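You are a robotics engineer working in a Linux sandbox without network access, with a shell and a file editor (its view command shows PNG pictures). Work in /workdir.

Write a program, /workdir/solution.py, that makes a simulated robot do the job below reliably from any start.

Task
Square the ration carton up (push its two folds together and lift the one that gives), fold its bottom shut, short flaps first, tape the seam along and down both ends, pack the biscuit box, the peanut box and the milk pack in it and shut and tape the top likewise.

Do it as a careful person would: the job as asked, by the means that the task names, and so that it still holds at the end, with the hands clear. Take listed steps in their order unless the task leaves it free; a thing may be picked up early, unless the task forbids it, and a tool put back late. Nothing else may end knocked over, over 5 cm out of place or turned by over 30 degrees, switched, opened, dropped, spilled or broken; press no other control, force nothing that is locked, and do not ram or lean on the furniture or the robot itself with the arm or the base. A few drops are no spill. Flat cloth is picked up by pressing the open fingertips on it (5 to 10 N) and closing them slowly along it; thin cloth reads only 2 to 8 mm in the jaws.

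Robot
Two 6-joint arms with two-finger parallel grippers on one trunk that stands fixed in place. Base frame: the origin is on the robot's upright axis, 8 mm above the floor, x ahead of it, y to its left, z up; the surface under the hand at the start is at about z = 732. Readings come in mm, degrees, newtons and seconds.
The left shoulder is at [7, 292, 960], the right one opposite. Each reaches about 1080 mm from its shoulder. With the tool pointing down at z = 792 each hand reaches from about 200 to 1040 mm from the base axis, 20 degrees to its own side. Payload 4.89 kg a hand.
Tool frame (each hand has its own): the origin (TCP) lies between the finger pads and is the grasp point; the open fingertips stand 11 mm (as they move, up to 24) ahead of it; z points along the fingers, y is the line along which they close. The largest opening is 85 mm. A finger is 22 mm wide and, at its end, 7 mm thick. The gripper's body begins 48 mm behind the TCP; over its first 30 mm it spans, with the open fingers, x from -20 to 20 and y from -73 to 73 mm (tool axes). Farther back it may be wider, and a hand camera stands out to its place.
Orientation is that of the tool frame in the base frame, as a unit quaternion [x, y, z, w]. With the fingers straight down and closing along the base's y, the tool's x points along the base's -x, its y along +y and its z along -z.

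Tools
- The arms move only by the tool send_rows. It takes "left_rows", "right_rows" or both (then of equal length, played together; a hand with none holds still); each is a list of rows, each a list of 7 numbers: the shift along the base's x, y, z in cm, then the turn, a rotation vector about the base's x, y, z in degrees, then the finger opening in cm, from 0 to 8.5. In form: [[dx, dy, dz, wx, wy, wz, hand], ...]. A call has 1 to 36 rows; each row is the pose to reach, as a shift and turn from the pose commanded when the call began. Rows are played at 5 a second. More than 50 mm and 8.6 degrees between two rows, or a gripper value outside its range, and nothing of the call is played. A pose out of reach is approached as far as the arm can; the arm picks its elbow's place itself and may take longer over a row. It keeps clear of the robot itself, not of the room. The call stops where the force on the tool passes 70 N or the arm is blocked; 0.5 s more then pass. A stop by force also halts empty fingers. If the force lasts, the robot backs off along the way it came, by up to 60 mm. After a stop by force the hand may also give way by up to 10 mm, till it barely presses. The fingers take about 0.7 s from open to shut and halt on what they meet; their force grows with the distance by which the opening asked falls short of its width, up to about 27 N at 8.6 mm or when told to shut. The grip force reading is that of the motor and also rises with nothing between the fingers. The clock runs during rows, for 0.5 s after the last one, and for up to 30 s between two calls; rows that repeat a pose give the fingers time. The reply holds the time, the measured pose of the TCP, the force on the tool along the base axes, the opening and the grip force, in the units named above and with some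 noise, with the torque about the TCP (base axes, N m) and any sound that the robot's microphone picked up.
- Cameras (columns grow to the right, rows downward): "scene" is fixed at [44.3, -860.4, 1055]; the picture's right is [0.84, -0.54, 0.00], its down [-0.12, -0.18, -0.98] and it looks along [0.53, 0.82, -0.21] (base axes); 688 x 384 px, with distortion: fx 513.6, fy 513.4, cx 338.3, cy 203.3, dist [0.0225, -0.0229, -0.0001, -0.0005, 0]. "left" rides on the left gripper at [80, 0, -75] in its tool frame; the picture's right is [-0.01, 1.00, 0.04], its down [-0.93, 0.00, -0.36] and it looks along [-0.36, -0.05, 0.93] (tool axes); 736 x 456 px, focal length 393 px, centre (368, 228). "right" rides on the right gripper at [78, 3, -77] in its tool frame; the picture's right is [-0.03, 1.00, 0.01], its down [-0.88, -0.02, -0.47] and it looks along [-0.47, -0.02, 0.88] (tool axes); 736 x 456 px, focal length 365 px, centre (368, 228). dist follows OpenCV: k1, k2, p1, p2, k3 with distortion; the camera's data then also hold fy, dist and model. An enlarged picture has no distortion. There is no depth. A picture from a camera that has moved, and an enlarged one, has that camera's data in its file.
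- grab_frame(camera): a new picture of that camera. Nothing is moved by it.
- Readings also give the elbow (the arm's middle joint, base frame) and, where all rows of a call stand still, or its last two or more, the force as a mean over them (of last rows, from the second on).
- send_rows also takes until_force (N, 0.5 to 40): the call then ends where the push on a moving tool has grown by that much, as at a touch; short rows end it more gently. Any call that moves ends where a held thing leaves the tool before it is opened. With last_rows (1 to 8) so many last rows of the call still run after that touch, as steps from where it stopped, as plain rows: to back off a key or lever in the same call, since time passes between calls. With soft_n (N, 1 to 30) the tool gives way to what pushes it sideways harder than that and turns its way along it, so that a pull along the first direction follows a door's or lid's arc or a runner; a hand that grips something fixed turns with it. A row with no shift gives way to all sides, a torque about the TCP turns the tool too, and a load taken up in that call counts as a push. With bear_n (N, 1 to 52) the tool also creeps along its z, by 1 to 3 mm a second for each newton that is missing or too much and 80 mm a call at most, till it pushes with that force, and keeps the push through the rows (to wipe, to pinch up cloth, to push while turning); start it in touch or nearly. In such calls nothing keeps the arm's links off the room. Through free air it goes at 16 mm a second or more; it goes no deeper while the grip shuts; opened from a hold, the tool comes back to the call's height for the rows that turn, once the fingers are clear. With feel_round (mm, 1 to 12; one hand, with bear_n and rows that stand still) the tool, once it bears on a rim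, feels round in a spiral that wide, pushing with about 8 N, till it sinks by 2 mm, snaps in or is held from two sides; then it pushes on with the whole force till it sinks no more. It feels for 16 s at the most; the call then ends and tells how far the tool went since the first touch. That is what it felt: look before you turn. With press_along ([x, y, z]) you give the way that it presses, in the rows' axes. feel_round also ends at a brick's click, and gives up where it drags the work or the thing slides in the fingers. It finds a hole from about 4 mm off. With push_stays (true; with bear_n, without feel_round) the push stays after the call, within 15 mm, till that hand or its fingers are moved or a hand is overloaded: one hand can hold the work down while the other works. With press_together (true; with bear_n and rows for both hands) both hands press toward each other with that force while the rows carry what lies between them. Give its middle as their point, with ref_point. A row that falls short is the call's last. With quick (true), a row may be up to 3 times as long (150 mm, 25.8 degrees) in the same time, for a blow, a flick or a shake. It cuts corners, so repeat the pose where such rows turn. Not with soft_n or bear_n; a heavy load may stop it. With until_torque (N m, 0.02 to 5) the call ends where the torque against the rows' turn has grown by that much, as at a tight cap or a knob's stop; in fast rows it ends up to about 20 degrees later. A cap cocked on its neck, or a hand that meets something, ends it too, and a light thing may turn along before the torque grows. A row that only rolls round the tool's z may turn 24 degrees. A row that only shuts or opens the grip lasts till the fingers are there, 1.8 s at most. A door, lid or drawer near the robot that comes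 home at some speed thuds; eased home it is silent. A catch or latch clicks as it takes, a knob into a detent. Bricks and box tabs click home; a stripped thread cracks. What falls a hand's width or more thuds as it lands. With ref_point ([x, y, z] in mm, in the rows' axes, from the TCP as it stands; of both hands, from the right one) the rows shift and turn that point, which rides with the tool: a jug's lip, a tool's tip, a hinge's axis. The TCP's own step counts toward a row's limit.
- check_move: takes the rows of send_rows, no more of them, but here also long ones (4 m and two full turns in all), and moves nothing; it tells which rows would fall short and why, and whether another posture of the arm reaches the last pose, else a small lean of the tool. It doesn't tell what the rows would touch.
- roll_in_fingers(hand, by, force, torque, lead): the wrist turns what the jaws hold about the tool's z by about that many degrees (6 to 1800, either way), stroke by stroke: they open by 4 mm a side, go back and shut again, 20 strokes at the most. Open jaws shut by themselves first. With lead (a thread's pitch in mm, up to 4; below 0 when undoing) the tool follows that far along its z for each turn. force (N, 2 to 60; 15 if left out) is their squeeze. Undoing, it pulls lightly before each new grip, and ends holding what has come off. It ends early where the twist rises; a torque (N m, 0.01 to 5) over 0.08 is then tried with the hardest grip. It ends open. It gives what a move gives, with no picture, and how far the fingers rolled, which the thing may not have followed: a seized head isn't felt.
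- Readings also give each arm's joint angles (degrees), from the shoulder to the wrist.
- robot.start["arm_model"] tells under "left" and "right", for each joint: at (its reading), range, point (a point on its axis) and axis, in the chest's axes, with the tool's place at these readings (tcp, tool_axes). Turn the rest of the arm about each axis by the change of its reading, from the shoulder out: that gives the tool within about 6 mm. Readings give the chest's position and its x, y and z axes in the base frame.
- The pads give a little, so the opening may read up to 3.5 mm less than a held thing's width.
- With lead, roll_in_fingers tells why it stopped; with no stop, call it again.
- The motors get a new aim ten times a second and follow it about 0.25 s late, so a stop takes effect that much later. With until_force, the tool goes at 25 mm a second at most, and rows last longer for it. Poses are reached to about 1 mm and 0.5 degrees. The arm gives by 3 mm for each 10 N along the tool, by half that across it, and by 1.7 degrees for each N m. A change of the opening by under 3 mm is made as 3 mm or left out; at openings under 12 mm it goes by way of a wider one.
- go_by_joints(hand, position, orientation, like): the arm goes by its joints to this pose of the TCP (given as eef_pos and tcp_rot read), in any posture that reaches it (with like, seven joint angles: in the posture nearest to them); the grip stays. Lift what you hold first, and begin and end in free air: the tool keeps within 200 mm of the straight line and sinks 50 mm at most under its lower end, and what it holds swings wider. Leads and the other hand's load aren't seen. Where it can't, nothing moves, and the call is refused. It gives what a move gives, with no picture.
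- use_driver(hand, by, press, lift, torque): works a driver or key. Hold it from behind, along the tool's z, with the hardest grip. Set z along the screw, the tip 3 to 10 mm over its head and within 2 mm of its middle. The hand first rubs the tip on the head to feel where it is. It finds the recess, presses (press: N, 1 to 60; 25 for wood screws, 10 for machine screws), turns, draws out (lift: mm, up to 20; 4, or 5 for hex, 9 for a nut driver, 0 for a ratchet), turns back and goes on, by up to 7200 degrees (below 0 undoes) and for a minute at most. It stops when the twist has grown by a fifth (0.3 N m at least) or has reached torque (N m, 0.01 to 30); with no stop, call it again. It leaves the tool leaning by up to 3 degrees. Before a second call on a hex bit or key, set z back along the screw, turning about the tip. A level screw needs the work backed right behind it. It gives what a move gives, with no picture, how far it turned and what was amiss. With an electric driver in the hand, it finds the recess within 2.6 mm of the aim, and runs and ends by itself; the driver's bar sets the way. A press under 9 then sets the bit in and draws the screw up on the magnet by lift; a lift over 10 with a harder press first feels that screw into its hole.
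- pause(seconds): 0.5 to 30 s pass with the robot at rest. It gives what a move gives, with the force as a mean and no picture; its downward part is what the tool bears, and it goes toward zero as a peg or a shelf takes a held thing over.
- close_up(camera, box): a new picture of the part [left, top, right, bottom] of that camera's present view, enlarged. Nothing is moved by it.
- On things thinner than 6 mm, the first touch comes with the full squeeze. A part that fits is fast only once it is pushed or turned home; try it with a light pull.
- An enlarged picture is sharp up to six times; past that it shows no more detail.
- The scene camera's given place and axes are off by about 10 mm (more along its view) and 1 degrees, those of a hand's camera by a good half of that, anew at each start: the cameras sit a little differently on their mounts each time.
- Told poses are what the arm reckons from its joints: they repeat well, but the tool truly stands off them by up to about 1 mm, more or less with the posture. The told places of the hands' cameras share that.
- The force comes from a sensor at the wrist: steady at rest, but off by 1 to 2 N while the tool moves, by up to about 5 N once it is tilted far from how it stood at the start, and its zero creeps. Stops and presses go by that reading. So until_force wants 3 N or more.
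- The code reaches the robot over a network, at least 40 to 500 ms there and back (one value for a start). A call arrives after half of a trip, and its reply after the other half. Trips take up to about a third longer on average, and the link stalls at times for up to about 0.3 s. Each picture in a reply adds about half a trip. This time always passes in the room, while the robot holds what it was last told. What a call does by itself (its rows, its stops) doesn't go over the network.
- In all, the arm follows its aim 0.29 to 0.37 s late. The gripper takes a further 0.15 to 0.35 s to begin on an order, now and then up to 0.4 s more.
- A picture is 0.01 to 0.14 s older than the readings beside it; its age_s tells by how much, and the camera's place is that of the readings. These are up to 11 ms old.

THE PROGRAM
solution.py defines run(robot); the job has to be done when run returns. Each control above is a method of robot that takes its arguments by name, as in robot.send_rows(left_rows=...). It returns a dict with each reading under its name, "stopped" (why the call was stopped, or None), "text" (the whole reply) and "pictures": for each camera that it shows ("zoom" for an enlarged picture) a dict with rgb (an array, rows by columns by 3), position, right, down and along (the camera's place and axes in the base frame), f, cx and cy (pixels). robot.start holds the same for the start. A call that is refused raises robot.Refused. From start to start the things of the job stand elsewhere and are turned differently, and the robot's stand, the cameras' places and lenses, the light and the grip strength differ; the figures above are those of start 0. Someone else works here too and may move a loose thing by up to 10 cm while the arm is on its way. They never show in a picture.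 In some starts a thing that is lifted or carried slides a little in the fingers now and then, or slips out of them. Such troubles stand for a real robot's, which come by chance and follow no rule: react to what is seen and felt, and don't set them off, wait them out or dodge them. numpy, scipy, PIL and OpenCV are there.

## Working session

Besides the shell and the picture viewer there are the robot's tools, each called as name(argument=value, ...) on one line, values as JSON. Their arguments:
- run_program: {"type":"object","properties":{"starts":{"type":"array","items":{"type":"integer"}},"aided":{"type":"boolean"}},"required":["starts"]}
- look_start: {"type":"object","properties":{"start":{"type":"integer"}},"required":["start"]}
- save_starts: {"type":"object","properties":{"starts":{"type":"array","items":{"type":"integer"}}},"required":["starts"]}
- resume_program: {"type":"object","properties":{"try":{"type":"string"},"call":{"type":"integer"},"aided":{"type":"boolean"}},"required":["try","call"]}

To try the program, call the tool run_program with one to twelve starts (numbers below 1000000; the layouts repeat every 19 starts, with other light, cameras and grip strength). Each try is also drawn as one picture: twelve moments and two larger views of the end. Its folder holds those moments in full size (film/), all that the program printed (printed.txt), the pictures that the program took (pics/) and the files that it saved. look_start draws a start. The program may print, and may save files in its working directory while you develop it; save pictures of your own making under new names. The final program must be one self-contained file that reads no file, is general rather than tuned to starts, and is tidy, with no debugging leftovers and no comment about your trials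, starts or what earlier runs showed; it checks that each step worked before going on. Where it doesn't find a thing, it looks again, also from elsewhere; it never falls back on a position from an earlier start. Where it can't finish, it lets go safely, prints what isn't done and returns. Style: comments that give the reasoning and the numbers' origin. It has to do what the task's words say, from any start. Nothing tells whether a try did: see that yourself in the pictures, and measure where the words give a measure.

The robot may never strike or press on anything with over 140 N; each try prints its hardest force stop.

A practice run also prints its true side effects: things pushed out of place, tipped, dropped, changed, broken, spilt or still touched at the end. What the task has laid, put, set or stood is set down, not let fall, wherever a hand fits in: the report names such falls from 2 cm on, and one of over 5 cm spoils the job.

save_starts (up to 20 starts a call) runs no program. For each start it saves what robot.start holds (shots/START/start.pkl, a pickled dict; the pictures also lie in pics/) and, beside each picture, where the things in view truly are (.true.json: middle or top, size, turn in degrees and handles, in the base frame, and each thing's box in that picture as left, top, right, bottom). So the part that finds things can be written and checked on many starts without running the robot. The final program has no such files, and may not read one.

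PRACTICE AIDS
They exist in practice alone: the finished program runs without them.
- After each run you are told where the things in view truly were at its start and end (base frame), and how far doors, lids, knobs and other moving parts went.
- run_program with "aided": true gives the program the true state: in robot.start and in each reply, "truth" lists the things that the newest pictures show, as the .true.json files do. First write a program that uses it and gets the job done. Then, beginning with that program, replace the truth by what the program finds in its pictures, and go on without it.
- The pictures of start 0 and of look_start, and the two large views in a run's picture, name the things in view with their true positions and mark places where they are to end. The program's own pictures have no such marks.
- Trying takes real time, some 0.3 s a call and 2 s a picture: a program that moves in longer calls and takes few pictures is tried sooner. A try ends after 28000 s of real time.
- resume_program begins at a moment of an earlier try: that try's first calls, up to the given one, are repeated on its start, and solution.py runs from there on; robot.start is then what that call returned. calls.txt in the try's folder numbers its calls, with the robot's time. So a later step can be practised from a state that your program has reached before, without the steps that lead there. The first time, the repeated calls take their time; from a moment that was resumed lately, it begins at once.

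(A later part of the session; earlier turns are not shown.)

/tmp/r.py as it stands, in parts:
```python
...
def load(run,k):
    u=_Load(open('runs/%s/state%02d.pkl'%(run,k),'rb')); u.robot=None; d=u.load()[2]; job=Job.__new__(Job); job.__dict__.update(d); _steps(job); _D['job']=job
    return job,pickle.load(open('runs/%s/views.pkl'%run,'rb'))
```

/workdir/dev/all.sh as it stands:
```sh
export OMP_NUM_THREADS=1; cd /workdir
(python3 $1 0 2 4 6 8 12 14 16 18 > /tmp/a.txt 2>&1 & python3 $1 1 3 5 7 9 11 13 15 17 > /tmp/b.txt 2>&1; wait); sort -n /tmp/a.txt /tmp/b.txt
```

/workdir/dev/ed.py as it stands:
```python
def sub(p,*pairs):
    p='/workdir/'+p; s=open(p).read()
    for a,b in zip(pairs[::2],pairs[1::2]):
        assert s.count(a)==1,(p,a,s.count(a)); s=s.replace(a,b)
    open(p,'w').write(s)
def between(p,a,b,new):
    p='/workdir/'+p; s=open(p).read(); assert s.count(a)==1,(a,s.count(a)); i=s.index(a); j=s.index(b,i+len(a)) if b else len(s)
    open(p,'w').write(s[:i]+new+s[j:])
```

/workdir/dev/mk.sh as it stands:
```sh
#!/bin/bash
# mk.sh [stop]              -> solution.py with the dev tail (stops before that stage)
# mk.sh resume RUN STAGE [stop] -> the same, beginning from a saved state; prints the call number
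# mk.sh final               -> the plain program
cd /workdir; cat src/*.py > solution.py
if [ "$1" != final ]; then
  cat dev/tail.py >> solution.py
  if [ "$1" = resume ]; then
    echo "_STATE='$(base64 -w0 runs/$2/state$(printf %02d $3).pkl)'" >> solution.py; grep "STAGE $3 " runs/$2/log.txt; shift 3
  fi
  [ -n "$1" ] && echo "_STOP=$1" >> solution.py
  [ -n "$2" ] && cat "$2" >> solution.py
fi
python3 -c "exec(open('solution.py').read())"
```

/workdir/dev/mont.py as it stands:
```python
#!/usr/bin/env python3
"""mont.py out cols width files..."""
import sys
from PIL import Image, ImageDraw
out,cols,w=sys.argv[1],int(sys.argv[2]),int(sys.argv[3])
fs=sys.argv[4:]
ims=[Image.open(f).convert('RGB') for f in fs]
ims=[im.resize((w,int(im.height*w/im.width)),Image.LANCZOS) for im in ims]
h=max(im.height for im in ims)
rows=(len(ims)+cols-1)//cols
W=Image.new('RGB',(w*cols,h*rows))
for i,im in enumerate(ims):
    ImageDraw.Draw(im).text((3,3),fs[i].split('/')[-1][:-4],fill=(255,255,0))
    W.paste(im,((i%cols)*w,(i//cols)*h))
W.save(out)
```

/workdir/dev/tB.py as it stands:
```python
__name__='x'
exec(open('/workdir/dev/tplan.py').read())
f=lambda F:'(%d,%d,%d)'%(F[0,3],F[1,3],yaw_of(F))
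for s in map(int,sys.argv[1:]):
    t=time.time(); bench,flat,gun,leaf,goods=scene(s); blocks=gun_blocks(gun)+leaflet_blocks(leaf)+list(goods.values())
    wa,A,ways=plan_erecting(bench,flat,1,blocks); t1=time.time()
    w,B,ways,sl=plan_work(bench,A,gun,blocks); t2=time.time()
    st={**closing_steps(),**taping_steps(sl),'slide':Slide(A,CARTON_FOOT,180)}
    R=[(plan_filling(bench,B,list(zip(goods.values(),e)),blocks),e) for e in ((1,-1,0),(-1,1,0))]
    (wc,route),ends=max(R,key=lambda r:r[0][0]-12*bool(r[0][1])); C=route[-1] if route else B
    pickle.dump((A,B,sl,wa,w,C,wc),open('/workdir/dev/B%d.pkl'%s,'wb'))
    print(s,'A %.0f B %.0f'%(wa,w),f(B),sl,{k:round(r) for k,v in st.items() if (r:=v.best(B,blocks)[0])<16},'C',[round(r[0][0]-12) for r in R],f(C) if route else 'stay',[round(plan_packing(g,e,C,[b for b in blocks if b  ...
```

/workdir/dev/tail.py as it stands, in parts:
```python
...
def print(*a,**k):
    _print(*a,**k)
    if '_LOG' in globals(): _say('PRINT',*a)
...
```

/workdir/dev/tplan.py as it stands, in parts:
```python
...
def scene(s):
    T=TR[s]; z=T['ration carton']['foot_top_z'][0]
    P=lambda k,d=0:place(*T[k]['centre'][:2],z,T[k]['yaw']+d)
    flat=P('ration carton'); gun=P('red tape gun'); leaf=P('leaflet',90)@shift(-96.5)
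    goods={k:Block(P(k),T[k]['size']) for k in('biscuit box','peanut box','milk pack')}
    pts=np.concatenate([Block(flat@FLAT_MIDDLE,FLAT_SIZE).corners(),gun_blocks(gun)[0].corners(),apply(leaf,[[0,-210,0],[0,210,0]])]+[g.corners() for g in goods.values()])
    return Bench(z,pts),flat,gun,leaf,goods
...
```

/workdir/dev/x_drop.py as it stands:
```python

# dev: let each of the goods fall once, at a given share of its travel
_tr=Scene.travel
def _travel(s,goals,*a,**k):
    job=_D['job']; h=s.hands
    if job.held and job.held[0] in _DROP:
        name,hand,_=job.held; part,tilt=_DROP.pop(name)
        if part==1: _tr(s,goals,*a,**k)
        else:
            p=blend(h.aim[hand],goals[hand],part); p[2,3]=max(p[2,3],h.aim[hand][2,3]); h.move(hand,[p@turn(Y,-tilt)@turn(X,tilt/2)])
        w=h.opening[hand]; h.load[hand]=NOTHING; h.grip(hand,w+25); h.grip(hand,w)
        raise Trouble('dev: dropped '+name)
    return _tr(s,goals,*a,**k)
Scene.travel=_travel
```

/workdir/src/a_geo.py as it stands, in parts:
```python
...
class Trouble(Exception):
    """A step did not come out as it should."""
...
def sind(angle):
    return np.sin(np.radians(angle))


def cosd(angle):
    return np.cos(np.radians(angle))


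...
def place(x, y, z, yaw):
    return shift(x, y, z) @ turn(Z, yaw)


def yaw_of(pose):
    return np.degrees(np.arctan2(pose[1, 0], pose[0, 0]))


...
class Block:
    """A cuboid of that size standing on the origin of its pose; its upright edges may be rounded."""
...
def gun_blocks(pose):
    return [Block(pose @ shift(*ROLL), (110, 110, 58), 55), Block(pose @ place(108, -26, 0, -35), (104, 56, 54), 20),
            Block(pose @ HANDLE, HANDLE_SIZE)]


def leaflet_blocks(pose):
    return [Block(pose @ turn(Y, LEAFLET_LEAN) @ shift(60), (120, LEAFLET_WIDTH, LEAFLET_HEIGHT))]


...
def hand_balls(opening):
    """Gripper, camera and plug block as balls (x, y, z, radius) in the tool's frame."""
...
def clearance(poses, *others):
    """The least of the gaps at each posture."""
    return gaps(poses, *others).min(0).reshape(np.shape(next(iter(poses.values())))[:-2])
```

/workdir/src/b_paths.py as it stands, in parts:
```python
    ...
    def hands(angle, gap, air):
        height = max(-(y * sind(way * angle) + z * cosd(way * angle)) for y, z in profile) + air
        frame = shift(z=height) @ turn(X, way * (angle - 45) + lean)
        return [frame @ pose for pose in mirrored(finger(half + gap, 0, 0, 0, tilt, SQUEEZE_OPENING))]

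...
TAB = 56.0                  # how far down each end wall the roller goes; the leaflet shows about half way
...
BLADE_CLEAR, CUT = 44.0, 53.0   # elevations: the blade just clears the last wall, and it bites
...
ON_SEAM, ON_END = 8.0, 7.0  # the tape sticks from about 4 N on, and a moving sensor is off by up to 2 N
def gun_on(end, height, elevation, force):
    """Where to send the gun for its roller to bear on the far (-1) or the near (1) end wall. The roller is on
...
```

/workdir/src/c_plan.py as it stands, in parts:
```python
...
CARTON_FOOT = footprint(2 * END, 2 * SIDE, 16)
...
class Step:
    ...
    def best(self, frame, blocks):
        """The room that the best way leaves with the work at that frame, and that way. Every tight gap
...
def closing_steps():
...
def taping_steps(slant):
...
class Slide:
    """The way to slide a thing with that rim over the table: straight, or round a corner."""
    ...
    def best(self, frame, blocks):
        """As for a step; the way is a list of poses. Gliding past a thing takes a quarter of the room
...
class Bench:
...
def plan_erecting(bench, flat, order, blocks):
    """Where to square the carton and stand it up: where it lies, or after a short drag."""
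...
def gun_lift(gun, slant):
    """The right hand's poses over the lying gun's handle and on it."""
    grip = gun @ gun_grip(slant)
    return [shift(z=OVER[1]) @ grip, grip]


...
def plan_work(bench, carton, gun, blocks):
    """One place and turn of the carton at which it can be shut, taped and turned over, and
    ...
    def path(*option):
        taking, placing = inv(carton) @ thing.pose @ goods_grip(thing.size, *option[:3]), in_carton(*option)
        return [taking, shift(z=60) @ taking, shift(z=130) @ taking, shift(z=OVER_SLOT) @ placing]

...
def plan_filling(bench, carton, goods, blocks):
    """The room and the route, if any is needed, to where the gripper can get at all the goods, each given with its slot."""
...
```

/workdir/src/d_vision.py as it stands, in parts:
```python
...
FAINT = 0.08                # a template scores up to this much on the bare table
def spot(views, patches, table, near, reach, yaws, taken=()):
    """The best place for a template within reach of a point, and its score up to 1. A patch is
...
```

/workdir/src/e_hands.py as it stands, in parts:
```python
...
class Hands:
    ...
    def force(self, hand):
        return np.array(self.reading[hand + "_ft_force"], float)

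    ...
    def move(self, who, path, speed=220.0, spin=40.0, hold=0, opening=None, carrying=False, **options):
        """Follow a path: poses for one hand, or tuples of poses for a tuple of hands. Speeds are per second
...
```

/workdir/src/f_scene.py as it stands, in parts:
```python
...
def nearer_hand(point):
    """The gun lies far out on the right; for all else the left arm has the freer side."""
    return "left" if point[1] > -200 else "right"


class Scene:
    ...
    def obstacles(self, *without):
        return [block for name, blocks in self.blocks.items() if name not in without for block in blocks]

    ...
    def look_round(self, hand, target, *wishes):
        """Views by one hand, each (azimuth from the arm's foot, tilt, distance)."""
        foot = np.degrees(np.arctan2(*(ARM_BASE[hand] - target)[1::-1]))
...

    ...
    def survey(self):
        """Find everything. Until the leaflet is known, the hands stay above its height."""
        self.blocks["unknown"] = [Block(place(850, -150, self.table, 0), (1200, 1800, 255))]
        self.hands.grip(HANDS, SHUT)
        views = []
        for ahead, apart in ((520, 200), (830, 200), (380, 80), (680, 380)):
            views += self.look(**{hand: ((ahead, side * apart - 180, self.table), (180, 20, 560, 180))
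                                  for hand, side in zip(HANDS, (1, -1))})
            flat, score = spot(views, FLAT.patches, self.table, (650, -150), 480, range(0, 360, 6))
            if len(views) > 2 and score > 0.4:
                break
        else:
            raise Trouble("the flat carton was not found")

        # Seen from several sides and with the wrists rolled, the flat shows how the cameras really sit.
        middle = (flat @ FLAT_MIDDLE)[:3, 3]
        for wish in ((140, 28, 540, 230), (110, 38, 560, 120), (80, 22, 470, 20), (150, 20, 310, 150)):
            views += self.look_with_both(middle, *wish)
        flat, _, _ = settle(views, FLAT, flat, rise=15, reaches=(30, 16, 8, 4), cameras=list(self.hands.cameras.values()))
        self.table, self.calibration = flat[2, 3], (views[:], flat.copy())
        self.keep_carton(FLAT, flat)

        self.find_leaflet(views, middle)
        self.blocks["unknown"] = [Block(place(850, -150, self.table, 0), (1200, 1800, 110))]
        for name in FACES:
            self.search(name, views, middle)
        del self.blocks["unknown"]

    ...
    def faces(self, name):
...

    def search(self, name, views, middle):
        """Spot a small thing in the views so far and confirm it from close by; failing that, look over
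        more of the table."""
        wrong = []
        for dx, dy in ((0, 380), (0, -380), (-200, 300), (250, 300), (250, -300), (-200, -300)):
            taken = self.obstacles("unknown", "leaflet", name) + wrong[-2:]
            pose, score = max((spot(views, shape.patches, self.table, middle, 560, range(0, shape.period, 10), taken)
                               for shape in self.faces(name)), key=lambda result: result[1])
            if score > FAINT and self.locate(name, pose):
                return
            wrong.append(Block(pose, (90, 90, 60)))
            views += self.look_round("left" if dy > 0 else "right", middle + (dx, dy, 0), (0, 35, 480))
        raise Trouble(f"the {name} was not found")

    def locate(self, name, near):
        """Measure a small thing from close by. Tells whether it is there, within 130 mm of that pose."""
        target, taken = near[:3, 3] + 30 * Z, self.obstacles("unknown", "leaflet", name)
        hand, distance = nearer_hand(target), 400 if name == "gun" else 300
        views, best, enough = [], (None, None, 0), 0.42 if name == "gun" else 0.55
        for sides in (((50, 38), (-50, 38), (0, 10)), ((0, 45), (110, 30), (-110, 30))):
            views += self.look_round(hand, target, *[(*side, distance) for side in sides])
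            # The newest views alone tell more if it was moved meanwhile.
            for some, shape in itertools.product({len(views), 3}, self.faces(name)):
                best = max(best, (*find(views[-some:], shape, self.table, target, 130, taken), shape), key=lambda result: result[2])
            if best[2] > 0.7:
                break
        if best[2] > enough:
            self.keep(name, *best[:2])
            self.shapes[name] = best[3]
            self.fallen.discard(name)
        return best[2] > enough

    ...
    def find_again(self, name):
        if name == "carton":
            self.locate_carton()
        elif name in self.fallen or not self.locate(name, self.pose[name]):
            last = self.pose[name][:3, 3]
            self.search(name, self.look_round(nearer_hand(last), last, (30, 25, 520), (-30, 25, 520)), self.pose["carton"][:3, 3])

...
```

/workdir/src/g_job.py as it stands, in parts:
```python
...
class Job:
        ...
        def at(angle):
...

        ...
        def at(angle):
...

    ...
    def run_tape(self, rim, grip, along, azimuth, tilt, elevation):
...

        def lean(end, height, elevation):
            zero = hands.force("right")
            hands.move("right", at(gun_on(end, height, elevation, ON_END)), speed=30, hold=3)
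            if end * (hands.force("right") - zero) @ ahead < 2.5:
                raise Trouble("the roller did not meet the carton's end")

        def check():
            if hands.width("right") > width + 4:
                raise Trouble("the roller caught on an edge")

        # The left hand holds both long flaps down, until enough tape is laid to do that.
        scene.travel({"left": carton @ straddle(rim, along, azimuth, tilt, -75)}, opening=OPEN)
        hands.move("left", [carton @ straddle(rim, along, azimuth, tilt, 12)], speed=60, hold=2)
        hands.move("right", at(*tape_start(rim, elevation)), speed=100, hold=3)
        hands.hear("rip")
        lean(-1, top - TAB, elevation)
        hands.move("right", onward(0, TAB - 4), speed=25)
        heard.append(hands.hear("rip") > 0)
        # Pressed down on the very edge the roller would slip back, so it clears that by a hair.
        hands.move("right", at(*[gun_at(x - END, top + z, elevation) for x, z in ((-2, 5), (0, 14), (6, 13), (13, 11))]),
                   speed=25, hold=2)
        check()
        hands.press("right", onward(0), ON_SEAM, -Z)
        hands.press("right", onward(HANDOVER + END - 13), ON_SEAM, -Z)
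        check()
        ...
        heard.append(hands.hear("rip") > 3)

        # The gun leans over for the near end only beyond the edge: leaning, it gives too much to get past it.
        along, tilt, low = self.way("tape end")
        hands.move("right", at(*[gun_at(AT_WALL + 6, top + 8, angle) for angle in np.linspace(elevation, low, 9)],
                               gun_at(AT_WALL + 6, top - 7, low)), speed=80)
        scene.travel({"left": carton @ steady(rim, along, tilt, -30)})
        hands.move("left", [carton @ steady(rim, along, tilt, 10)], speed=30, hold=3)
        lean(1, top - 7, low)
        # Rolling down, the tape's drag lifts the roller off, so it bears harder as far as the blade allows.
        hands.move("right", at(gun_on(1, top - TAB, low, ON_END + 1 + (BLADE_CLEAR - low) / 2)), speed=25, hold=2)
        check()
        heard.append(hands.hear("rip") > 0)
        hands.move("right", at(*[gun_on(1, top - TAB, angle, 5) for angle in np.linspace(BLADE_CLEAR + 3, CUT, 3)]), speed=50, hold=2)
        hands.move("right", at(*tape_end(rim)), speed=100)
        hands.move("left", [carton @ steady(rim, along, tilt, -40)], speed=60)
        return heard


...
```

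```bash
cd /workdir && grep -v -E '^[0-9]+ t[0-9]+ T/.*[0-9]  $' runs/043_start11/log.txt | grep -v " = W\| spot find/\|fit still\|locate_carton\|let_go" | cut -c1-170
```

```text
274 # STAGE 11 pack the biscuit box
283 # fit locate/find_again/plan (400.2 201.7 734.6 99.4) [114.9  45.6  42.8] 0.85 from 
283 # plan pick 35 left
286 # still biscuit box hover/take/pack 0.96
287 t563 take/pack/persist L(-0.5 0.3 1.0) R(-0.6 -0.1 -0.4) w 61.7 62.0  
288 t565 grip/take/pack L(-0.8 0.1 0.8) R(-0.4 -0.2 -0.3) w 44.0 62.0  
289 t567 pack/persist L(-1.0 0.0 -0.2) R(-0.8 -0.1 -0.2) w 44.0 62.0  
290 t569 _travel/pack/persist L(-0.7 1.3 -1.1) R(-0.4 0.0 -0.3) w 44.0 62.0  
291 t571 grip/_travel/pack L(-0.4 1.2 -0.2) R(-0.5 -0.2 -0.5) w 64.5 62.0  
292 t573 grip/_travel/pack L(-0.4 1.4 -0.3) R(-0.5 -0.3 -0.4) w 38.4 62.0  
292 # PRINT Letting go, because dev: dropped biscuit box.
298 = MOVED biscuit box (array([401., 203., 755.]), -81.0, 0) -> (array([399., 132., 792.]), -52.0, 49)
305 # spot <genexpr>/lies_in_carton/pack (427.0 -204.7 741.6 0.0) 0.00
305 # spot <genexpr>/lies_in_carton/pack (427.0 -204.7 741.6 0.0) 0.00
311 # spot <genexpr>/search/find_again (397.0 125.3 734.6 120.0) 0.59
311 # spot <genexpr>/search/find_again (397.0 131.3 734.6 120.0) 0.59
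320 # fit locate/search/find_again (408.9 127.1 734.6 -43.6) [122.5  48.7  43.5] 0.40 from 
320 # fit locate/search/find_again (411.4 131.3 734.6 -42.4) [118.2  38.5  46.3] 0.35 from 
329 # fit locate/search/find_again (398.7 126.6 734.6 128.1) [111.2  50.3  41.8] 0.37 from 
329 # fit locate/search/find_again (394.3 121.8 734.6 -63.7) [107.8  41.5  51. ] 0.33 from 
329 # fit locate/search/find_again (400.9 127.8 734.6 128.2) [112.3  45.5  38. ] 0.34 from 
329 # fit locate/search/find_again (403.2 131.9 734.6 -36.4) [111.3  40.2  46.5] 0.24 from 
332 # spot <genexpr>/search/find_again (841.0 -696.7 734.6 110.0) 0.26
332 # spot <genexpr>/search/find_again (835.0 -696.7 734.6 150.0) 0.32
341 # fit locate/search/find_again (977.9 -801.7 734.6 133.7) [123.   45.6  36.4] 0.37 from 
341 # fit locate/search/find_again (921.2 -787.8 734.6 -143.0) [118.1  37.5  41.7] 0.30 from 
351 # fit locate/search/find_again (986.1 -819.0 734.6 95.7) [127.1  39.8  36.8] 0.45 from 
351 # fit locate/search/find_again (984.8 -815.0 734.6 -85.9) [128.6  39.1  44.1] 0.38 from 
351 # fit locate/search/find_again (929.2 -799.0 734.6 -149.6) [120.   47.1  39.4] 0.20 from 
351 # fit locate/search/find_again (983.6 -801.3 734.6 -85.8) [104.7  39.1  46.4] 0.36 from 
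354 # spot <genexpr>/search/find_again (937.0 -618.7 734.6 90.0) 0.12
354 # spot <genexpr>/search/find_again (931.0 -612.7 734.6 80.0) 0.12
363 # fit locate/search/find_again (1028.6 -732.1 734.6 -173.8) [109.2  48.4  38.6] 0.33 from 
363 # fit locate/search/find_again (1025.7 -722.3 734.6 173.9) [118.4  40.5  47.7] 0.27 from 
372 # fit locate/search/find_again (999.7 -753.5 734.6 94.1) [102.   43.8  45.8] 0.38 from 
372 # fit locate/search/find_again (1003.8 -767.5 734.6 -84.1) [124.5  35.8  47.5] 0.44 from 
372 # fit locate/search/find_again (1036.2 -742.4 734.6 165.9) [119.7  44.4  36.6] 0.28 from 
372 # fit locate/search/find_again (1062.8 -748.4 734.6 -65.6) [119.1  38.2  51.4] 0.29 from 
375 # spot <genexpr>/search/find_again (397.0 125.3 734.6 120.0) 0.41
375 # spot <genexpr>/search/find_again (391.0 131.3 734.6 120.0) 0.42
384 # fit locate/search/find_again (365.7 124.2 734.6 -113.6) [121.9  45.6  37.5] 0.44 from 
384 # fit locate/search/find_again (392.0 117.7 734.6 -67.4) [116.   40.4  46.4] 0.38 from 
393 # fit locate/search/find_again (384.1 119.7 734.6 -77.9) [110.8  45.5  38.5] 0.44 from 
393 # fit locate/search/find_again (400.9 128.4 734.6 127.8) [109.3  44.1  43.1] 0.39 from 
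393 # fit locate/search/find_again (401.9 129.2 734.6 128.0) [109.4  47.   39.7] 0.38 from 
393 # fit locate/search/find_again (400.5 128.1 734.6 127.9) [109.4  43.5  42. ] 0.38 from 
396 # spot <genexpr>/search/find_again (835.0 -696.7 734.6 150.0) 0.12
396 # spot <genexpr>/search/find_again (835.0 -696.7 734.6 150.0) 0.16
405 # fit locate/search/find_again (912.5 -808.5 734.6 -174.0) [110.   44.2  43.9] 0.41 from 
405 # fit locate/search/find_again (916.9 -808.5 734.6 -174.1) [107.3  42.6  44.8] 0.37 from 
415 # fit locate/search/find_again (959.8 -813.2 734.6 -110.8) [118.5  44.5  40.3] 0.20 from 
415 # fit locate/search/find_again (950.5 -814.8 734.6 -119.0) [120.8  40.2  42.6] 0.26 from 
415 # fit locate/search/find_again (937.9 -801.2 734.6 -140.0) [109.9  46.3  40.2] 0.27 from 
415 # fit locate/search/find_again (966.5 -824.4 734.6 -132.6) [117.4  38.3  49. ] 0.23 from 
418 # spot <genexpr>/search/find_again (979.0 -696.7 734.6 140.0) 0.12
418 # spot <genexpr>/search/find_again (973.0 -696.7 734.6 150.0) 0.14
427 # fit locate/search/find_again (1074.3 -793.8 734.6 -169.5) [111.5  49.3  38. ] 0.41 from 
427 # fit locate/search/find_again (1038.0 -791.8 734.6 -173.3) [115.6  41.3  45. ] 0.31 from 
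437 # fit locate/search/find_again (1082.0 -808.6 734.6 -176.8) [120.4  44.3  41.7] 0.22 from 
437 # fit locate/search/find_again (1077.9 -824.7 734.6 95.9) [116.4  41.3  44.7] 0.36 from 
437 # fit locate/search/find_again (1084.4 -825.7 734.6 -131.5) [116.1  46.7  39.3] 0.30 from 
437 # fit locate/search/find_again (1078.8 -841.7 734.6 95.3) [105.5  39.5  44.8] 0.30 from 
438 # CHECK can_follow/T right hand would fall short: row 21, 22 (row 21: the arm can't take that pose from this posture; short by 17.0 mm and 11.0 degrees; no clear post
439 # CHECK can_follow/T right hand would fall short: row 21, 22, 23, 24 (row 21: the arm can't take that pose from this posture; short by 32.0 mm and 8.0 degrees; no cle
440 # CHECK can_follow/T right hand would fall short: row 17, 18, 19, 20, 21 (row 17: the arm can't take that pose from this posture; short by 26.0 mm and 3.0 degrees; no
441 # CHECK can_follow/T right hand would fall short: row 21, 22, 23 (row 21: the arm can't take that pose from this posture; short by 3.0 mm and 2.0 degrees; no clear po
442 # CHECK can_follow/T right hand would fall short: row 21, 22, 23, 24 (row 21: the arm can't take that pose from this posture; short by 46.0 mm and 10.0 degrees; no cl
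443 # PRINT Letting go, because the biscuit box was not found.
456 # spot <genexpr>/lies_in_carton/pack (427.2 -204.7 741.6 0.0) 0.00
456 # spot <genexpr>/lies_in_carton/pack (427.2 -204.7 741.6 0.0) 0.00
462 # spot <genexpr>/search/find_again (397.2 125.3 734.6 120.0) 0.60
462 # spot <genexpr>/search/find_again (397.2 131.3 734.6 120.0) 0.60
471 # fit locate/search/find_again (404.5 123.7 734.6 -52.1) [121.6  44.7  36.2] 0.47 from 
471 # fit locate/search/find_again (363.9 126.4 734.6 -122.6) [116.3  44.7  43.2] 0.43 from 
480 # fit locate/search/find_again (383.2 112.9 734.6 -79.9) [107.8  46.   35.5] 0.45 from 
480 # fit locate/search/find_again (406.8 116.9 734.6 131.9) [121.   40.9  45.8] 0.31 from 
480 # fit locate/search/find_again (408.1 127.1 734.6 135.2) [119.8  48.7  40.2] 0.38 from 
480 # fit locate/search/find_again (401.2 127.7 734.6 127.7) [111.   43.7  40.3] 0.39 from 
483 # spot <genexpr>/search/find_again (949.2 -618.7 734.6 90.0) 0.24
483 # spot <genexpr>/search/find_again (835.2 -696.7 734.6 150.0) 0.28
492 # fit locate/search/find_again (926.6 -784.6 734.6 101.3) [115.3  47.4  41.6] 0.30 from 
492 # fit locate/search/find_again (917.3 -815.4 734.6 -165.6) [111.1  39.7  43.9] 0.34 from 
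502 # fit locate/search/find_again (983.9 -813.2 734.6 95.8) [119.3  41.2  39.6] 0.33 from 
502 # fit locate/search/find_again (939.3 -803.8 734.6 -125.8) [110.2  40.1  48.4] 0.27 from 
502 # fit locate/search/find_again (983.3 -810.3 734.6 -82.9) [108.7  43.6  36.1] 0.29 from 
502 # fit locate/search/find_again (975.9 -807.0 734.6 -73.4) [111.7  40.9  43.3] 0.23 from 
505 # spot <genexpr>/search/find_again (949.2 -618.7 734.6 90.0) 0.18
505 # spot <genexpr>/search/find_again (937.2 -594.7 734.6 100.0) 0.20
514 # fit locate/search/find_again (1028.0 -720.0 734.6 -174.0) [111.9  48.8  42.8] 0.37 from 
514 # fit locate/search/find_again (1024.7 -712.2 734.6 -176.1) [109.5  43.2  45.3] 0.33 from 
523 # fit locate/search/find_again (995.1 -739.9 734.6 -153.5) [111.5  46.8  39.3] 0.30 from 
523 # fit locate/search/find_again (1004.8 -747.1 734.6 -83.7) [124.8  35.7  48.5] 0.45 from 
523 # fit locate/search/find_again (1033.2 -724.5 734.6 162.2) [112.4  45.   40.3] 0.25 from 
523 # fit locate/search/find_again (1044.8 -723.7 734.6 -173.5) [112.2  39.   42.6] 0.29 from 
526 # spot <genexpr>/search/find_again (397.2 125.3 734.6 120.0) 0.41
526 # spot <genexpr>/search/find_again (391.2 131.3 734.6 120.0) 0.42
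535 # fit locate/search/find_again (404.4 123.5 734.6 -52.2) [122.2  44.9  36.7] 0.46 from 
535 # fit locate/search/find_again (403.5 134.1 734.6 136.4) [106.6  42.3  47.9] 0.40 from 
544 # fit locate/search/find_again (408.8 118.3 734.6 126.2) [123.9  46.3  42.3] 0.38 from 
544 # fit locate/search/find_again (407.9 120.4 734.6 128.0) [117.9  44.3  44.4] 0.38 from 
544 # fit locate/search/find_again (401.8 129.2 734.6 128.5) [109.3  46.1  39.6] 0.37 from 
544 # fit locate/search/find_again (400.8 128.3 734.6 128.1) [109.6  43.6  40.9] 0.40 from 
547 # spot <genexpr>/search/find_again (835.2 -696.7 734.6 150.0) 0.10
547 # spot <genexpr>/search/find_again (835.2 -696.7 734.6 150.0) 0.14
556 # fit locate/search/find_again (956.2 -810.6 734.6 90.7) [105.9  44.8  36.5] 0.37 from 
556 # fit locate/search/find_again (913.7 -813.7 734.6 -162.4) [113.1  41.8  46.8] 0.31 from 
566 # fit locate/search/find_again (985.6 -818.3 734.6 95.7) [126.6  40.2  37.1] 0.47 from 
566 # fit locate/search/find_again (943.3 -811.7 734.6 -86.0) [120.2  42.3  47.6] 0.37 from 
566 # fit locate/search/find_again (984.3 -815.6 734.6 139.3) [110.1  47.7  38.1] 0.29 from 
566 # fit locate/search/find_again (985.6 -794.3 734.6 -86.0) [118.5  40.   46.1] 0.33 from 
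569 # spot <genexpr>/search/find_again (979.2 -696.7 734.6 140.0) 0.12
569 # spot <genexpr>/search/find_again (973.2 -696.7 734.6 140.0) 0.13
578 # fit locate/search/find_again (1074.3 -792.2 734.6 -173.3) [111.1  49.5  37.6] 0.43 from 
578 # fit locate/search/find_again (1042.6 -791.9 734.6 -171.5) [122.   41.8  43.6] 0.35 from 
588 # fit locate/search/find_again (1071.7 -814.0 734.6 -178.7) [126.9  48.6  42.9] 0.29 from 
588 # fit locate/search/find_again (1037.2 -799.3 734.6 95.6) [111.6  33.9  44.8] 0.42 from 
588 # fit locate/search/find_again (1074.5 -790.1 734.6 -175.8) [108.5  48.3  38.9] 0.28 from 
588 # fit locate/search/find_again (1035.9 -802.6 734.6 95.7) [122.   37.4  45.3] 0.28 from 
589 # CHECK can_follow/T right hand would fall short: row 21, 22 (row 21: the arm can't take that pose from this posture; short by 17.0 mm and 11.0 degrees; no clear post
590 # CHECK can_follow/T right hand would fall short: row 21, 22, 23, 24 (row 21: the arm can't take that pose from this posture; short by 32.0 mm and 8.0 degrees; no cle
591 # CHECK can_follow/T right hand would fall short: row 17, 18, 19, 20, 21 (row 17: the arm can't take that pose from this posture; short by 27.0 mm and 3.0 degrees; no
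592 # CHECK can_follow/T right hand would fall short: row 22, 23 (row 22: the arm can't take that pose from this posture; short by 22.0 mm and 14.0 degrees; no clear post
593 # CHECK can_follow/T right hand would fall short: row 21, 22, 23, 24 (row 21: the arm can't take that pose from this posture; short by 45.0 mm and 10.0 degrees; no cl
594 # PRINT Letting go, because the biscuit box was not found.
607 # spot <genexpr>/lies_in_carton/pack (426.9 -204.7 741.6 0.0) 0.00
607 # spot <genexpr>/lies_in_carton/pack (426.9 -204.7 741.6 0.0) 0.00
613 # spot <genexpr>/search/find_again (396.9 125.3 734.6 120.0) 0.58
613 # spot <genexpr>/search/find_again (390.9 131.3 734.6 120.0) 0.59
622 # fit locate/search/find_again (407.7 128.1 734.6 134.6) [121.6  47.   42.7] 0.45 from 
622 # fit locate/search/find_again (404.1 132.2 734.6 143.2) [109.8  39.8  44.1] 0.34 from 
631 # fit locate/search/find_again (383.1 113.3 734.6 -80.5) [106.7  45.4  36.2] 0.43 from 
631 # fit locate/search/find_again (405.0 116.7 734.6 130.3) [121.9  38.   43.9] 0.29 from 
631 # fit locate/search/find_again (401.7 129.1 734.6 128.0) [109.1  46.5  40.4] 0.36 from 
631 # fit locate/search/find_again (404.2 124.1 734.6 130.5) [120.2  43.4  41.4] 0.36 from 
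634 # spot <genexpr>/search/find_again (840.9 -696.7 734.6 140.0) 0.22
634 # spot <genexpr>/search/find_again (840.9 -696.7 734.6 140.0) 0.29
643 # fit locate/search/find_again (929.2 -806.3 734.6 -166.5) [122.4  46.5  37.4] 0.26 from 
643 # fit locate/search/find_again (959.8 -803.9 734.6 117.0) [122.3  37.6  46.9] 0.36 from 
653 # fit locate/search/find_again (987.0 -818.6 734.6 90.7) [128.7  41.7  40.2] 0.34 from 
653 # fit locate/search/find_again (946.5 -808.5 734.6 -116.3) [116.9  40.9  45.6] 0.26 from 
653 # fit locate/search/find_again (988.1 -811.6 734.6 -84.2) [112.8  41.4  36.9] 0.30 from 
653 # fit locate/search/find_again (956.9 -797.0 734.6 -151.7) [113.6  41.7  43.8] 0.27 from 
656 # spot <genexpr>/search/find_again (942.9 -618.7 734.6 90.0) 0.12
656 # spot <genexpr>/search/find_again (936.9 -606.7 734.6 100.0) 0.13
665 # fit locate/search/find_again (1029.0 -727.1 734.6 7.0) [111.4  48.9  41.1] 0.33 from 
665 # fit locate/search/find_again (1018.5 -724.6 734.6 8.3) [102.4  41.9  52.2] 0.33 from 
674 # fit locate/search/find_again (1005.3 -757.7 734.6 -83.7) [102.5  40.9  37.8] 0.42 from 
674 # fit locate/search/find_again (1006.6 -758.7 734.6 -84.2) [114.4  35.4  48.3] 0.47 from 
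674 # fit locate/search/find_again (1041.0 -726.2 734.6 -173.8) [122.4  48.6  40.3] 0.27 from 
674 # fit locate/search/find_again (1029.7 -741.9 734.6 174.4) [116.6  39.9  46. ] 0.24 from 
677 # spot <genexpr>/search/find_again (396.9 125.3 734.6 120.0) 0.40
677 # spot <genexpr>/search/find_again (390.9 131.3 734.6 120.0) 0.41
686 # fit locate/search/find_again (407.6 128.0 734.6 134.4) [121.6  47.5  43. ] 0.46 from 
686 # fit locate/search/find_again (403.6 124.3 734.6 -51.7) [121.1  42.6  41.5] 0.44 from 
695 # fit locate/search/find_again (384.0 118.1 734.6 -78.5) [111.2  46.6  36.6] 0.42 from 
695 # fit locate/search/find_again (405.6 122.0 734.6 125.9) [124.8  39.8  47.4] 0.33 from 
695 # fit locate/search/find_again (402.6 128.5 734.6 128.1) [112.1  46.9  38.1] 0.37 from 
695 # fit locate/search/find_again (404.1 132.3 734.6 143.7) [105.9  38.2  46. ] 0.35 from 
698 # spot <genexpr>/search/find_again (840.9 -696.7 734.6 140.0) 0.11
698 # spot <genexpr>/search/find_again (834.9 -690.7 734.6 140.0) 0.14
707 # fit locate/search/find_again (916.7 -806.2 734.6 -173.9) [103.8  42.   42.6] 0.42 from 
707 # fit locate/search/find_again (913.9 -807.1 734.6 -174.0) [102.5  41.6  47.4] 0.41 from 
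716 # fit locate/search/find_again (985.2 -811.5 734.6 94.9) [115.3  39.4  37.7] 0.37 from 
716 # fit locate/search/find_again (961.1 -798.2 734.6 -115.1) [110.5  39.2  46.2] 0.27 from 
716 # fit locate/search/find_again (984.2 -809.1 734.6 -84.0) [111.   40.7  37.7] 0.35 from 
716 # fit locate/search/find_again (985.0 -800.3 734.6 -84.3) [107.1  40.   47. ] 0.28 from 
719 # spot <genexpr>/search/find_again (978.9 -696.7 734.6 140.0) 0.11
719 # spot <genexpr>/search/find_again (972.9 -696.7 734.6 140.0) 0.13
728 # fit locate/search/find_again (1070.2 -790.7 734.6 -170.2) [113.9  48.2  41.3] 0.31 from 
728 # fit locate/search/find_again (1070.0 -810.5 734.6 -150.3) [122.4  40.3  44.1] 0.35 from 
738 # fit locate/search/find_again (1081.0 -842.7 734.6 176.8) [110.4  46.   41.7] 0.28 from 
738 # fit locate/search/find_again (1037.6 -800.5 734.6 95.4) [105.9  33.9  44.4] 0.43 from 
738 # fit locate/search/find_again (1072.1 -810.2 734.6 -157.3) [117.8  42.6  39.6] 0.25 from 
738 # fit locate/search/find_again (1035.2 -801.6 734.6 95.5) [122.6  39.4  44.8] 0.31 from 
739 # CHECK can_follow/T right hand would fall short: row 21, 22 (row 21: the arm can't take that pose from this posture; short by 17.0 mm and 11.0 degrees; no clear post
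740 # CHECK can_follow/T right hand would fall short: row 21, 22, 23, 24 (row 21: the arm can't take that pose from this posture; short by 35.0 mm and 8.0 degrees; no cle
741 # CHECK can_follow/T right hand would fall short: row 17, 18, 19, 20, 21 (row 17: the arm can't take that pose from this posture; short by 27.0 mm and 3.0 degrees; no
742 # CHECK can_follow/T right hand would fall short: row 21, 22, 23 (row 21: the arm can't take that pose from this posture; short by 3.0 mm and 2.0 degrees; no clear po
743 # CHECK can_follow/T right hand would fall short: row 21, 22, 23, 24 (row 21: the arm can't take that pose from this posture; short by 47.0 mm and 10.0 degrees; no cl
744 # PRINT Letting go, because the biscuit box was not found.
747 # PRINT Not done: pack the biscuit box; pack the peanut box; pack the milk pack; slide the carton back; fold the top's short flaps; fold the top's long flaps; tape th
747 # PRINT real 773
```

```bash
cd /workdir; python3 - <<'EOF'
import sys; sys.path.insert(0,'dev')
from ed import *
between('src/f_scene.py','    def search(self','    def locate(self','''    def search(self, name, views, middle, reach):
        """Spot a small thing in the views so far, within reach of a point, and confirm it from close by;
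        failing that, look over more of the table."""
        wrong = []
        for azimuth in (90, -90, 135, 45, -45, -135):
            taken = self.obstacles("unknown", "leaflet", name) + wrong[-2:]
            pose, score = max((spot(views, shape.patches, self.table, middle, reach, range(0, shape.period, 10), taken)
                               for shape in self.faces(name)), key=lambda result: result[1])
            if score > FAINT and self.locate(name, pose):
                return
            wrong.append(Block(pose, (90, 90, 60)))
            target = middle + 0.68 * reach * (X * cosd(azimuth) + Y * sind(azimuth))
            views += self.look_round(nearer_hand(target), target, (0, 35, 480))
        raise Trouble(f"the {name} was not found")

''')
sub('src/f_scene.py','self.search(name, views, middle)','self.search(name, views, middle, 560)',
'(-30, 25, 520)), self.pose["carton"][:3, 3])','(-30, 25, 520)), last, 340)')
sub('src/g_job.py',
'''        def lean(end, height, elevation):
            zero = hands.force("right")
            hands.move("right", at(gun_on(end, height, elevation, ON_END)), speed=30, hold=3)
            if end * (hands.force("right") - zero) @ ahead < 2.5:
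                raise Trouble("the roller did not meet the carton's end")
''','''        def lean(end, zero, *pose):
            hands.move("right", at(gun_on(end, *pose)), speed=25, hold=3)
            if end * (hands.force("right") - zero) @ ahead < 2.2:
                raise Trouble("the roller did not bear on the carton's end")
''',
'        lean(-1, top - TAB, elevation)\n','        lean(-1, hands.force("right"), top - TAB, elevation, ON_END)\n',
'        lean(1, top - 7, low)\n','        zero = hands.force("right")\n        lean(1, zero, top - 7, low, ON_END)\n',
'''        hands.move("right", at(gun_on(1, top - TAB, low, ON_END + 1 + (BLADE_CLEAR - low) / 2)), speed=25, hold=2)
''','''        lean(1, zero, top - TAB, low, ON_END + 1 + (BLADE_CLEAR - low) / 2)
''')
EOF
cat dev/t11.py; python3 dev/t11.py 2>&1 | tail -32 | cut -c1-160; grep -h "tape heard" runs/037*/log.txt | sort | awk '{$1="";print}' | sort | uniq -c
```

```text
exec(open('/workdir/dev/off.py').read())
src=open('/workdir/src/d_vision.py').read(); i=src.index('def bare_share'); exec(src[i:src.index('def fit_held')].replace("    return np.mean(plain & (contrast < 0.08))","    return '%.2f(%.2f %.1f)'%(np.mean(plain & (contrast < 0.08)),np.percentile(contrast,25),plain.mean())"))
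for run in sys.argv[1:]:
    cams,V=load_views('runs/'+run,lambda r:'ends' in r['tag'] or 'tape_seen' in r['tag'] or 'looks_bare' in r['tag'])
    n17=[int(l.split()[0]) for l in open('runs/'+run+'/log.txt') if 'STAGE' in l and 'tape the top' in l] or [1e9]
    for k in range(0,len(V),2)[:3]:
        views=V[k:k+2]; carton=views[0].r['known']['carton']; top=top_of(RIM_INVERTED if views[0].r['n']<n17[0] else RIM_UPRIGHT)
        down = top - np.linspace(12, 52, 8)
        print(run,*[bare_share(views, carton, points, normal) for points, normal in (
            ([(-END, 0, z) for z in down], -X), ([(x, 0, top) for x in np.linspace(-95, 95, 20)], Z), ([(END, 0, z) for z in down], X))],'| bare:',
            *[bare_share(views,carton,[(e*END,0,z) for z in top-np.linspace(72,100,8)],e*X) for e in (-1,1)])
     27  # tape heard [True, True, True]
```

```bash
cd /workdir && sed -n 1,20p dev/tplan.py | cut -c1-200; bash dev/all.sh dev/tB.py | cut -c1-220
```

```text
import sys,time,pickle
exec(''.join(open('/workdir/src/'+f).read() for f in('a_geo.py','b_paths.py','c_plan.py')))
TR=pickle.load(open('/workdir/dev/truths.pkl','rb'))
def scene(s):
    T=TR[s]; z=T['ration carton']['foot_top_z'][0]
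    P=lambda k,d=0:place(*T[k]['centre'][:2],z,T[k]['yaw']+d)
    flat=P('ration carton'); gun=P('red tape gun'); leaf=P('leaflet',90)@shift(-96.5)
    goods={k:Block(P(k),T[k]['size']) for k in('biscuit box','peanut box','milk pack')}
    pts=np.concatenate([Block(flat@FLAT_MIDDLE,FLAT_SIZE).corners(),gun_blocks(gun)[0].corners(),apply(leaf,[[0,-210,0],[0,210,0]])]+[g.corners() for g in goods.values()])
    return Bench(z,pts),flat,gun,leaf,goods
if __name__=='__main__':
  for s in map(int,sys.argv[1:]):
    bench,flat,gun,leaf,goods=scene(s); blocks=gun_blocks(gun)+leaflet_blocks(leaf)+list(goods.values())
    f=lambda F:'(%d,%d,%d)'%(F[0,3],F[1,3],yaw_of(F))
    t=time.time(); w,A,ways=plan_erecting(bench,flat,1,blocks); print(s,f(flat),'A %.0f'%w,f(A),'%.0fs'%(time.time()-t),end=' ')
    t=time.time(); w,B,ways,sl=plan_work(bench,A,gun,np.array([g.pose[:3,3]+10*Z for g in goods.values()]),blocks); print('B %.0f'%w,f(B),sl,'%.0fs'%(time.time()-t),end=' ')
    st={**closing_steps(),**taping_steps(sl)}; print({k:round(r) for k,v in st.items() if (r:=v.best(B,blocks)[0])<16},end=' ')
    cb=[Block(B,(2*END,2*SIDE,184)),Block(B@shift(z=135),(2*END,2*SIDE+100,30))]
    print('pick',[round(plan_packing(g.pose,g.size,e,B,cb+[b for b in blocks if b is not g])[0]) for g,e in zip(goods.values(),(1,-1,0))],flush=True)
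0 A 30 B 10 (504,-120,-149) 30 {'over': 13, 'tape end': 10} C [22, 22] stay [24, 32, 24] 1 24 0 s
1 A 17 B 19 (720,-144,160) 45 {} C [22, 22] (760,-224,-170) [33, 24, 35] 1 5 1 s
2 A 19 B 24 (696,-144,170) 45 {} C [22, 22] stay [35, 33, 35] 1 11 0 s
3 A 21 B 13 (528,-264,-149) 30 {'over': 13, 'tape end': 15} C [22, 22] stay [35, 33, 35] 1 26 0 s
4 A 17 B 28 (600,-192,-149) 45 {} C [22, 22] (600,-232,-149) [25, 35, 35] 1 11 1 s
5 A 30 B 10 (720,-96,160) 45 {'over': 10, 'short': 12} C [22, 22] (720,-176,-170) [6, 4, 35] 2 37 1 s
6 A 18 B 9 (720,-168,160) 45 {'over': 13} C [-2, -1] (720,-208,160) [-1, 15, 8] 1 37 1 s
7 A 35 B 7 (624,-192,-149) 45 {'short': 7} C [19, 19] stay [33, 31, 19] 1 44 0 s
8 A 32 B -3 (504,-288,-149) 30 {'over': -3, 'tape end': 0, 'tape start': 6} C [22, 22] stay [35, 33, 35] 1 35 0 s
9 A 33 B 12 (672,-168,170) 30 {'tape end': 12} C [6, 14] stay [14, 33, 35] 1 24 0 s
11 A 20 B 25 (504,-96,160) 45 {} C [22, 22] (504,-136,160) [35, 34, 29] 1 6 1 s
12 A 23 B 3 (528,-168,-160) 15 {'over': 12, 'tape end': 5, 'tape start': 3} C [17, 17] stay [35, 35, 17] 1 34 0 s
13 A 33 B 34 (528,-48,170) 45 {} C [22, 22] stay [35, 33, 35] 1 4 0 s
14 A 35 B 13 (504,-96,160) 45 {'over': 13, 'tape start': 14} C [22, 22] (504,-136,160) [30, 31, 35] 1 11 1 s
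15 A 35 B 20 (648,-144,-149) 45 {} C [22, 22] stay [35, 32, 35] 0 4 0 s
16 A 35 B 21 (504,-96,160) 45 {} C [13, 13] stay [35, 34, 13] 1 10 0 s
17 A 34 B 5 (528,-168,-160) 15 {'over': 5, 'tape end': 5} C [22, 22] (528,-208,-160) [35, 35, 30] 1 49 1 s
18 A 35 B 32 (648,-144,160) 45 {} C [7, 7] stay [35, 35, 7] 1 8 1 s
```

```bash
cd /workdir && python3 - <<'EOF'
import glob,re,numpy as np
for f in sorted(glob.glob('runs/03[78]*/log.txt')):
    L=open(f).read().split('\n'); out=[]; yaw=0
    R=[l for l in L if re.match(r'\d+ t\d',l) or '# fit locate_carton' in l or 'way tape end' in l]
    F=lambda l:np.array(re.search(r'R\((.*?)\)',l).group(1).split(),float); near=False
    for k,l in enumerate(R):
        if '# fit' in l: yaw=np.radians(float(re.search(r'\((.*?)\)',l).group(1).split()[3]))
        if 'way tape end' in l: near=True
        if ' lean/' in l:
            a=np.array([np.cos(yaw),np.sin(yaw),0]); z=F(R[k-1])
            out.append('%.1f>%.1f'%((F(l)-z)@a,(F(R[k+1])-z)@a) if near else '[%.1f]'%(-(F(l)-z)@a)); near=False
    if out: print(f[5:-8],*out[:6])
EOF
python3 - <<'EOF'
import pickle
T=pickle.load(open('/workdir/dev/truths.pkl','rb'))[10]
for k,t in T.items():
    if 'flap' not in k and 'wall' not in k: print(k,t.get('centre'),t.get('yaw'))
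EOF
ls runs | grep "start10"; ls runs/026_start10/pics | grep png | tr '\n' ' '
```

```text
037_start1 [6.2] 7.2>6.6 [5.7] 7.1>7.2 [7.2] 5.1>5.2
037_start12 [6.7] 5.7>6.8 [6.3] 4.9>6.0 [5.9] 6.3>5.4
037_start2 [6.2] 6.8>7.5 [6.4] 6.6>7.9 [6.3] 6.8>6.7
037_start4 [4.8] 5.4>5.2 [5.5] 6.2>5.1 [6.0] 5.6>4.6
037_start5 [4.9] 6.8>7.0
037_start6 [6.2] 5.9>7.2 [5.7] 7.3>9.5
037_start7 [8.2] 6.2>8.8 [6.1] 6.2>7.6
037_start8 [6.4] 5.0>5.0
038_start11 [5.0] 6.7>6.7 [5.7] 6.1>7.4
038_start12 [6.4] 5.4>4.3 [6.9] 4.9>5.4
038_start15 [5.1] 5.8>7.4 [5.6] 7.0>8.2
038_start17 [6.6] 6.1>5.9 [6.2] 5.1>5.0
038_start2 [6.5] 6.2>7.3
038_start5 [4.8] 6.9>6.9 [6.3] 6.1>8.1
038_start7 [3.8] 7.1>8.2 [5.4] 6.0>5.8
038_start8 [4.7] 5.7>5.7 [5.7] -5.5>-4.8 -5.3>-4.9 7.1>0.2
ration carton [795.0, -145.0, 751.0] -55.0
biscuit box [776.0, 142.0, 770.0] -137.0
ration carton inside None -55.0
peanut box [643.0, 93.0, 767.0] 66.0
milk pack [814.0, 63.0, 798.0] -16.0
leaflet [np.float64(1165.9232887609814), np.float64(22.029004334751036)] -50
red tape gun [1196, -324] 69
026_start10
000_left.png 000_right.png 000_scene.png 002_left.png 003_right.png 006_left.png 007_right.png 
```

look_start(start=29)

```text
clock: 0.0
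left_eef_pos: [545.4, 129.1, 1029.4]
left_tcp_rot: [0.0, 1.0, 0.0, 0.0]
left_ft_force: [0.0, 0.0, 0.0]
left_ft_torque: [0.0, 0.0, 0.0]
left_gripper_width: 85.2
left_gripper_force: 0.1
left_joint angles: [17.3, 9.9, 0.0, 96.0, 105.8, 90.0, 17.3]
left_elbow: [126.9, 392.1, 1378.9]
right_eef_pos: [608.4, -259.9, 1103.0]
right_tcp_rot: [0.001, 1.0, 0.001, 0.002]
right_ft_force: [0.0, 0.0, 0.0]
right_ft_torque: [0.0, 0.0, 0.0]
right_gripper_width: 85.2
right_gripper_force: 0.0
right_joint angles: [2.6, 8.7, 0.0, 86.5, 95.4, 89.9, 2.8]
right_elbow: [124.0, -410.1, 1380.0]
chest position: [0.0, -0.1, 960.1]
chest axes: [[1.0, 0.0003, 0.0], [-0.0003, 1.0, 0.0], [0.0, 0.0, 1.0]]
pictures: runs/044_start29/pics/000_scene.png, runs/044_start29/pics/000_right.png, runs/044_start29/pics/000_left.png
```

```bash
cd /workdir && python3 dev/mont.py dev/m.png 2 700 runs/044_start29/pics/000_scene.png runs/026_start10/pics/003_right.png runs/026_start10/pics/006_left.png runs/026_start10/pics/007_right.png
```

```text
(no output)
```

View /workdir/dev/m.png

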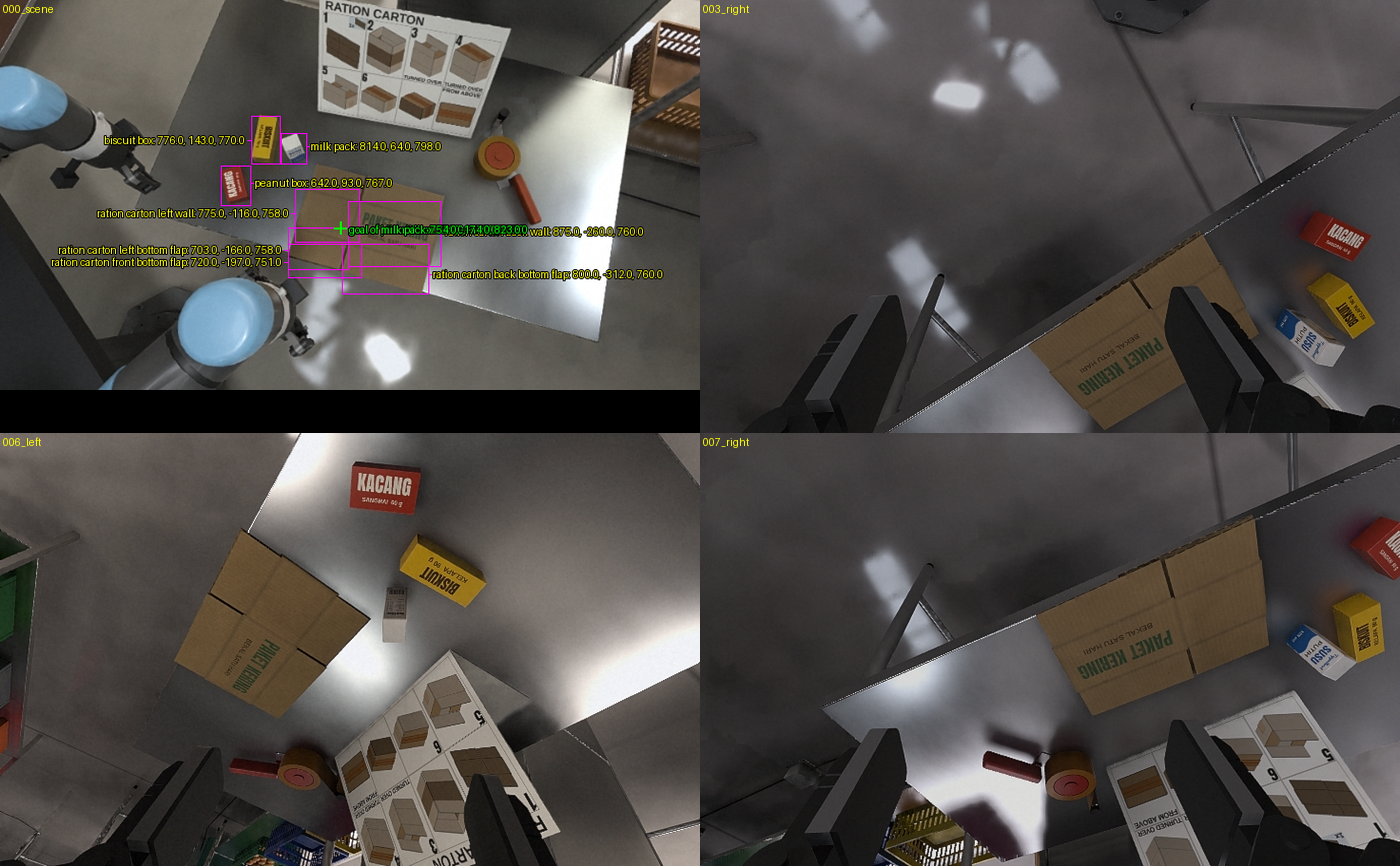

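```bash
cd /workdir && cat > dev/t19.py <<'EOF'
__name__='x'
exec(open('/workdir/dev/tplan.py').read())
f=lambda F:'(%d,%d,%d)'%(F[0,3],F[1,3],yaw_of(F))
bench,flat,gun,leaf,goods=scene(10); blocks=gun_blocks(gun)+leaflet_blocks(leaf)+list(goods.values())
wa,A,ways=plan_erecting(bench,flat,1,blocks); print('A',wa,f(A))
for g in ((1040,-380,10),):
    gun=place(*g[:2],gun[2,3],g[2])
    print([clearance({"right": gun_lift(gun, s)}, {"right": hand_balls(50)}, [], bench.height).round() for s in (45,30)])
    w,B,ways,sl=plan_work(bench,A,gun,blocks); st={**closing_steps(),**taping_steps(sl),'slide':Slide(A,CARTON_FOOT,180)}
    print('B',w,f(B),sl,{k:round(v.best(B,blocks)[0]) for k,v in st.items()})
    print([round(plan_filling(bench,B,list(zip(goods.values(),e)),blocks)[0]-12) for e in ((1,-1,0),(-1,1,0))])
EOF
python3 dev/t19.py; dev/mk.sh
```

```text
A 12.995394261101985 (782,-153,-80)
[array([105.,  96.]), array([105., 105.])]
B -0.8974213492358558 (768,-96,170) 45 {'over': -1, 'short': -1, 'long': 12, 'spread': 30, 'tape end': 35, 'tape start': 35, 'slide': 35}
[7, 7]
```

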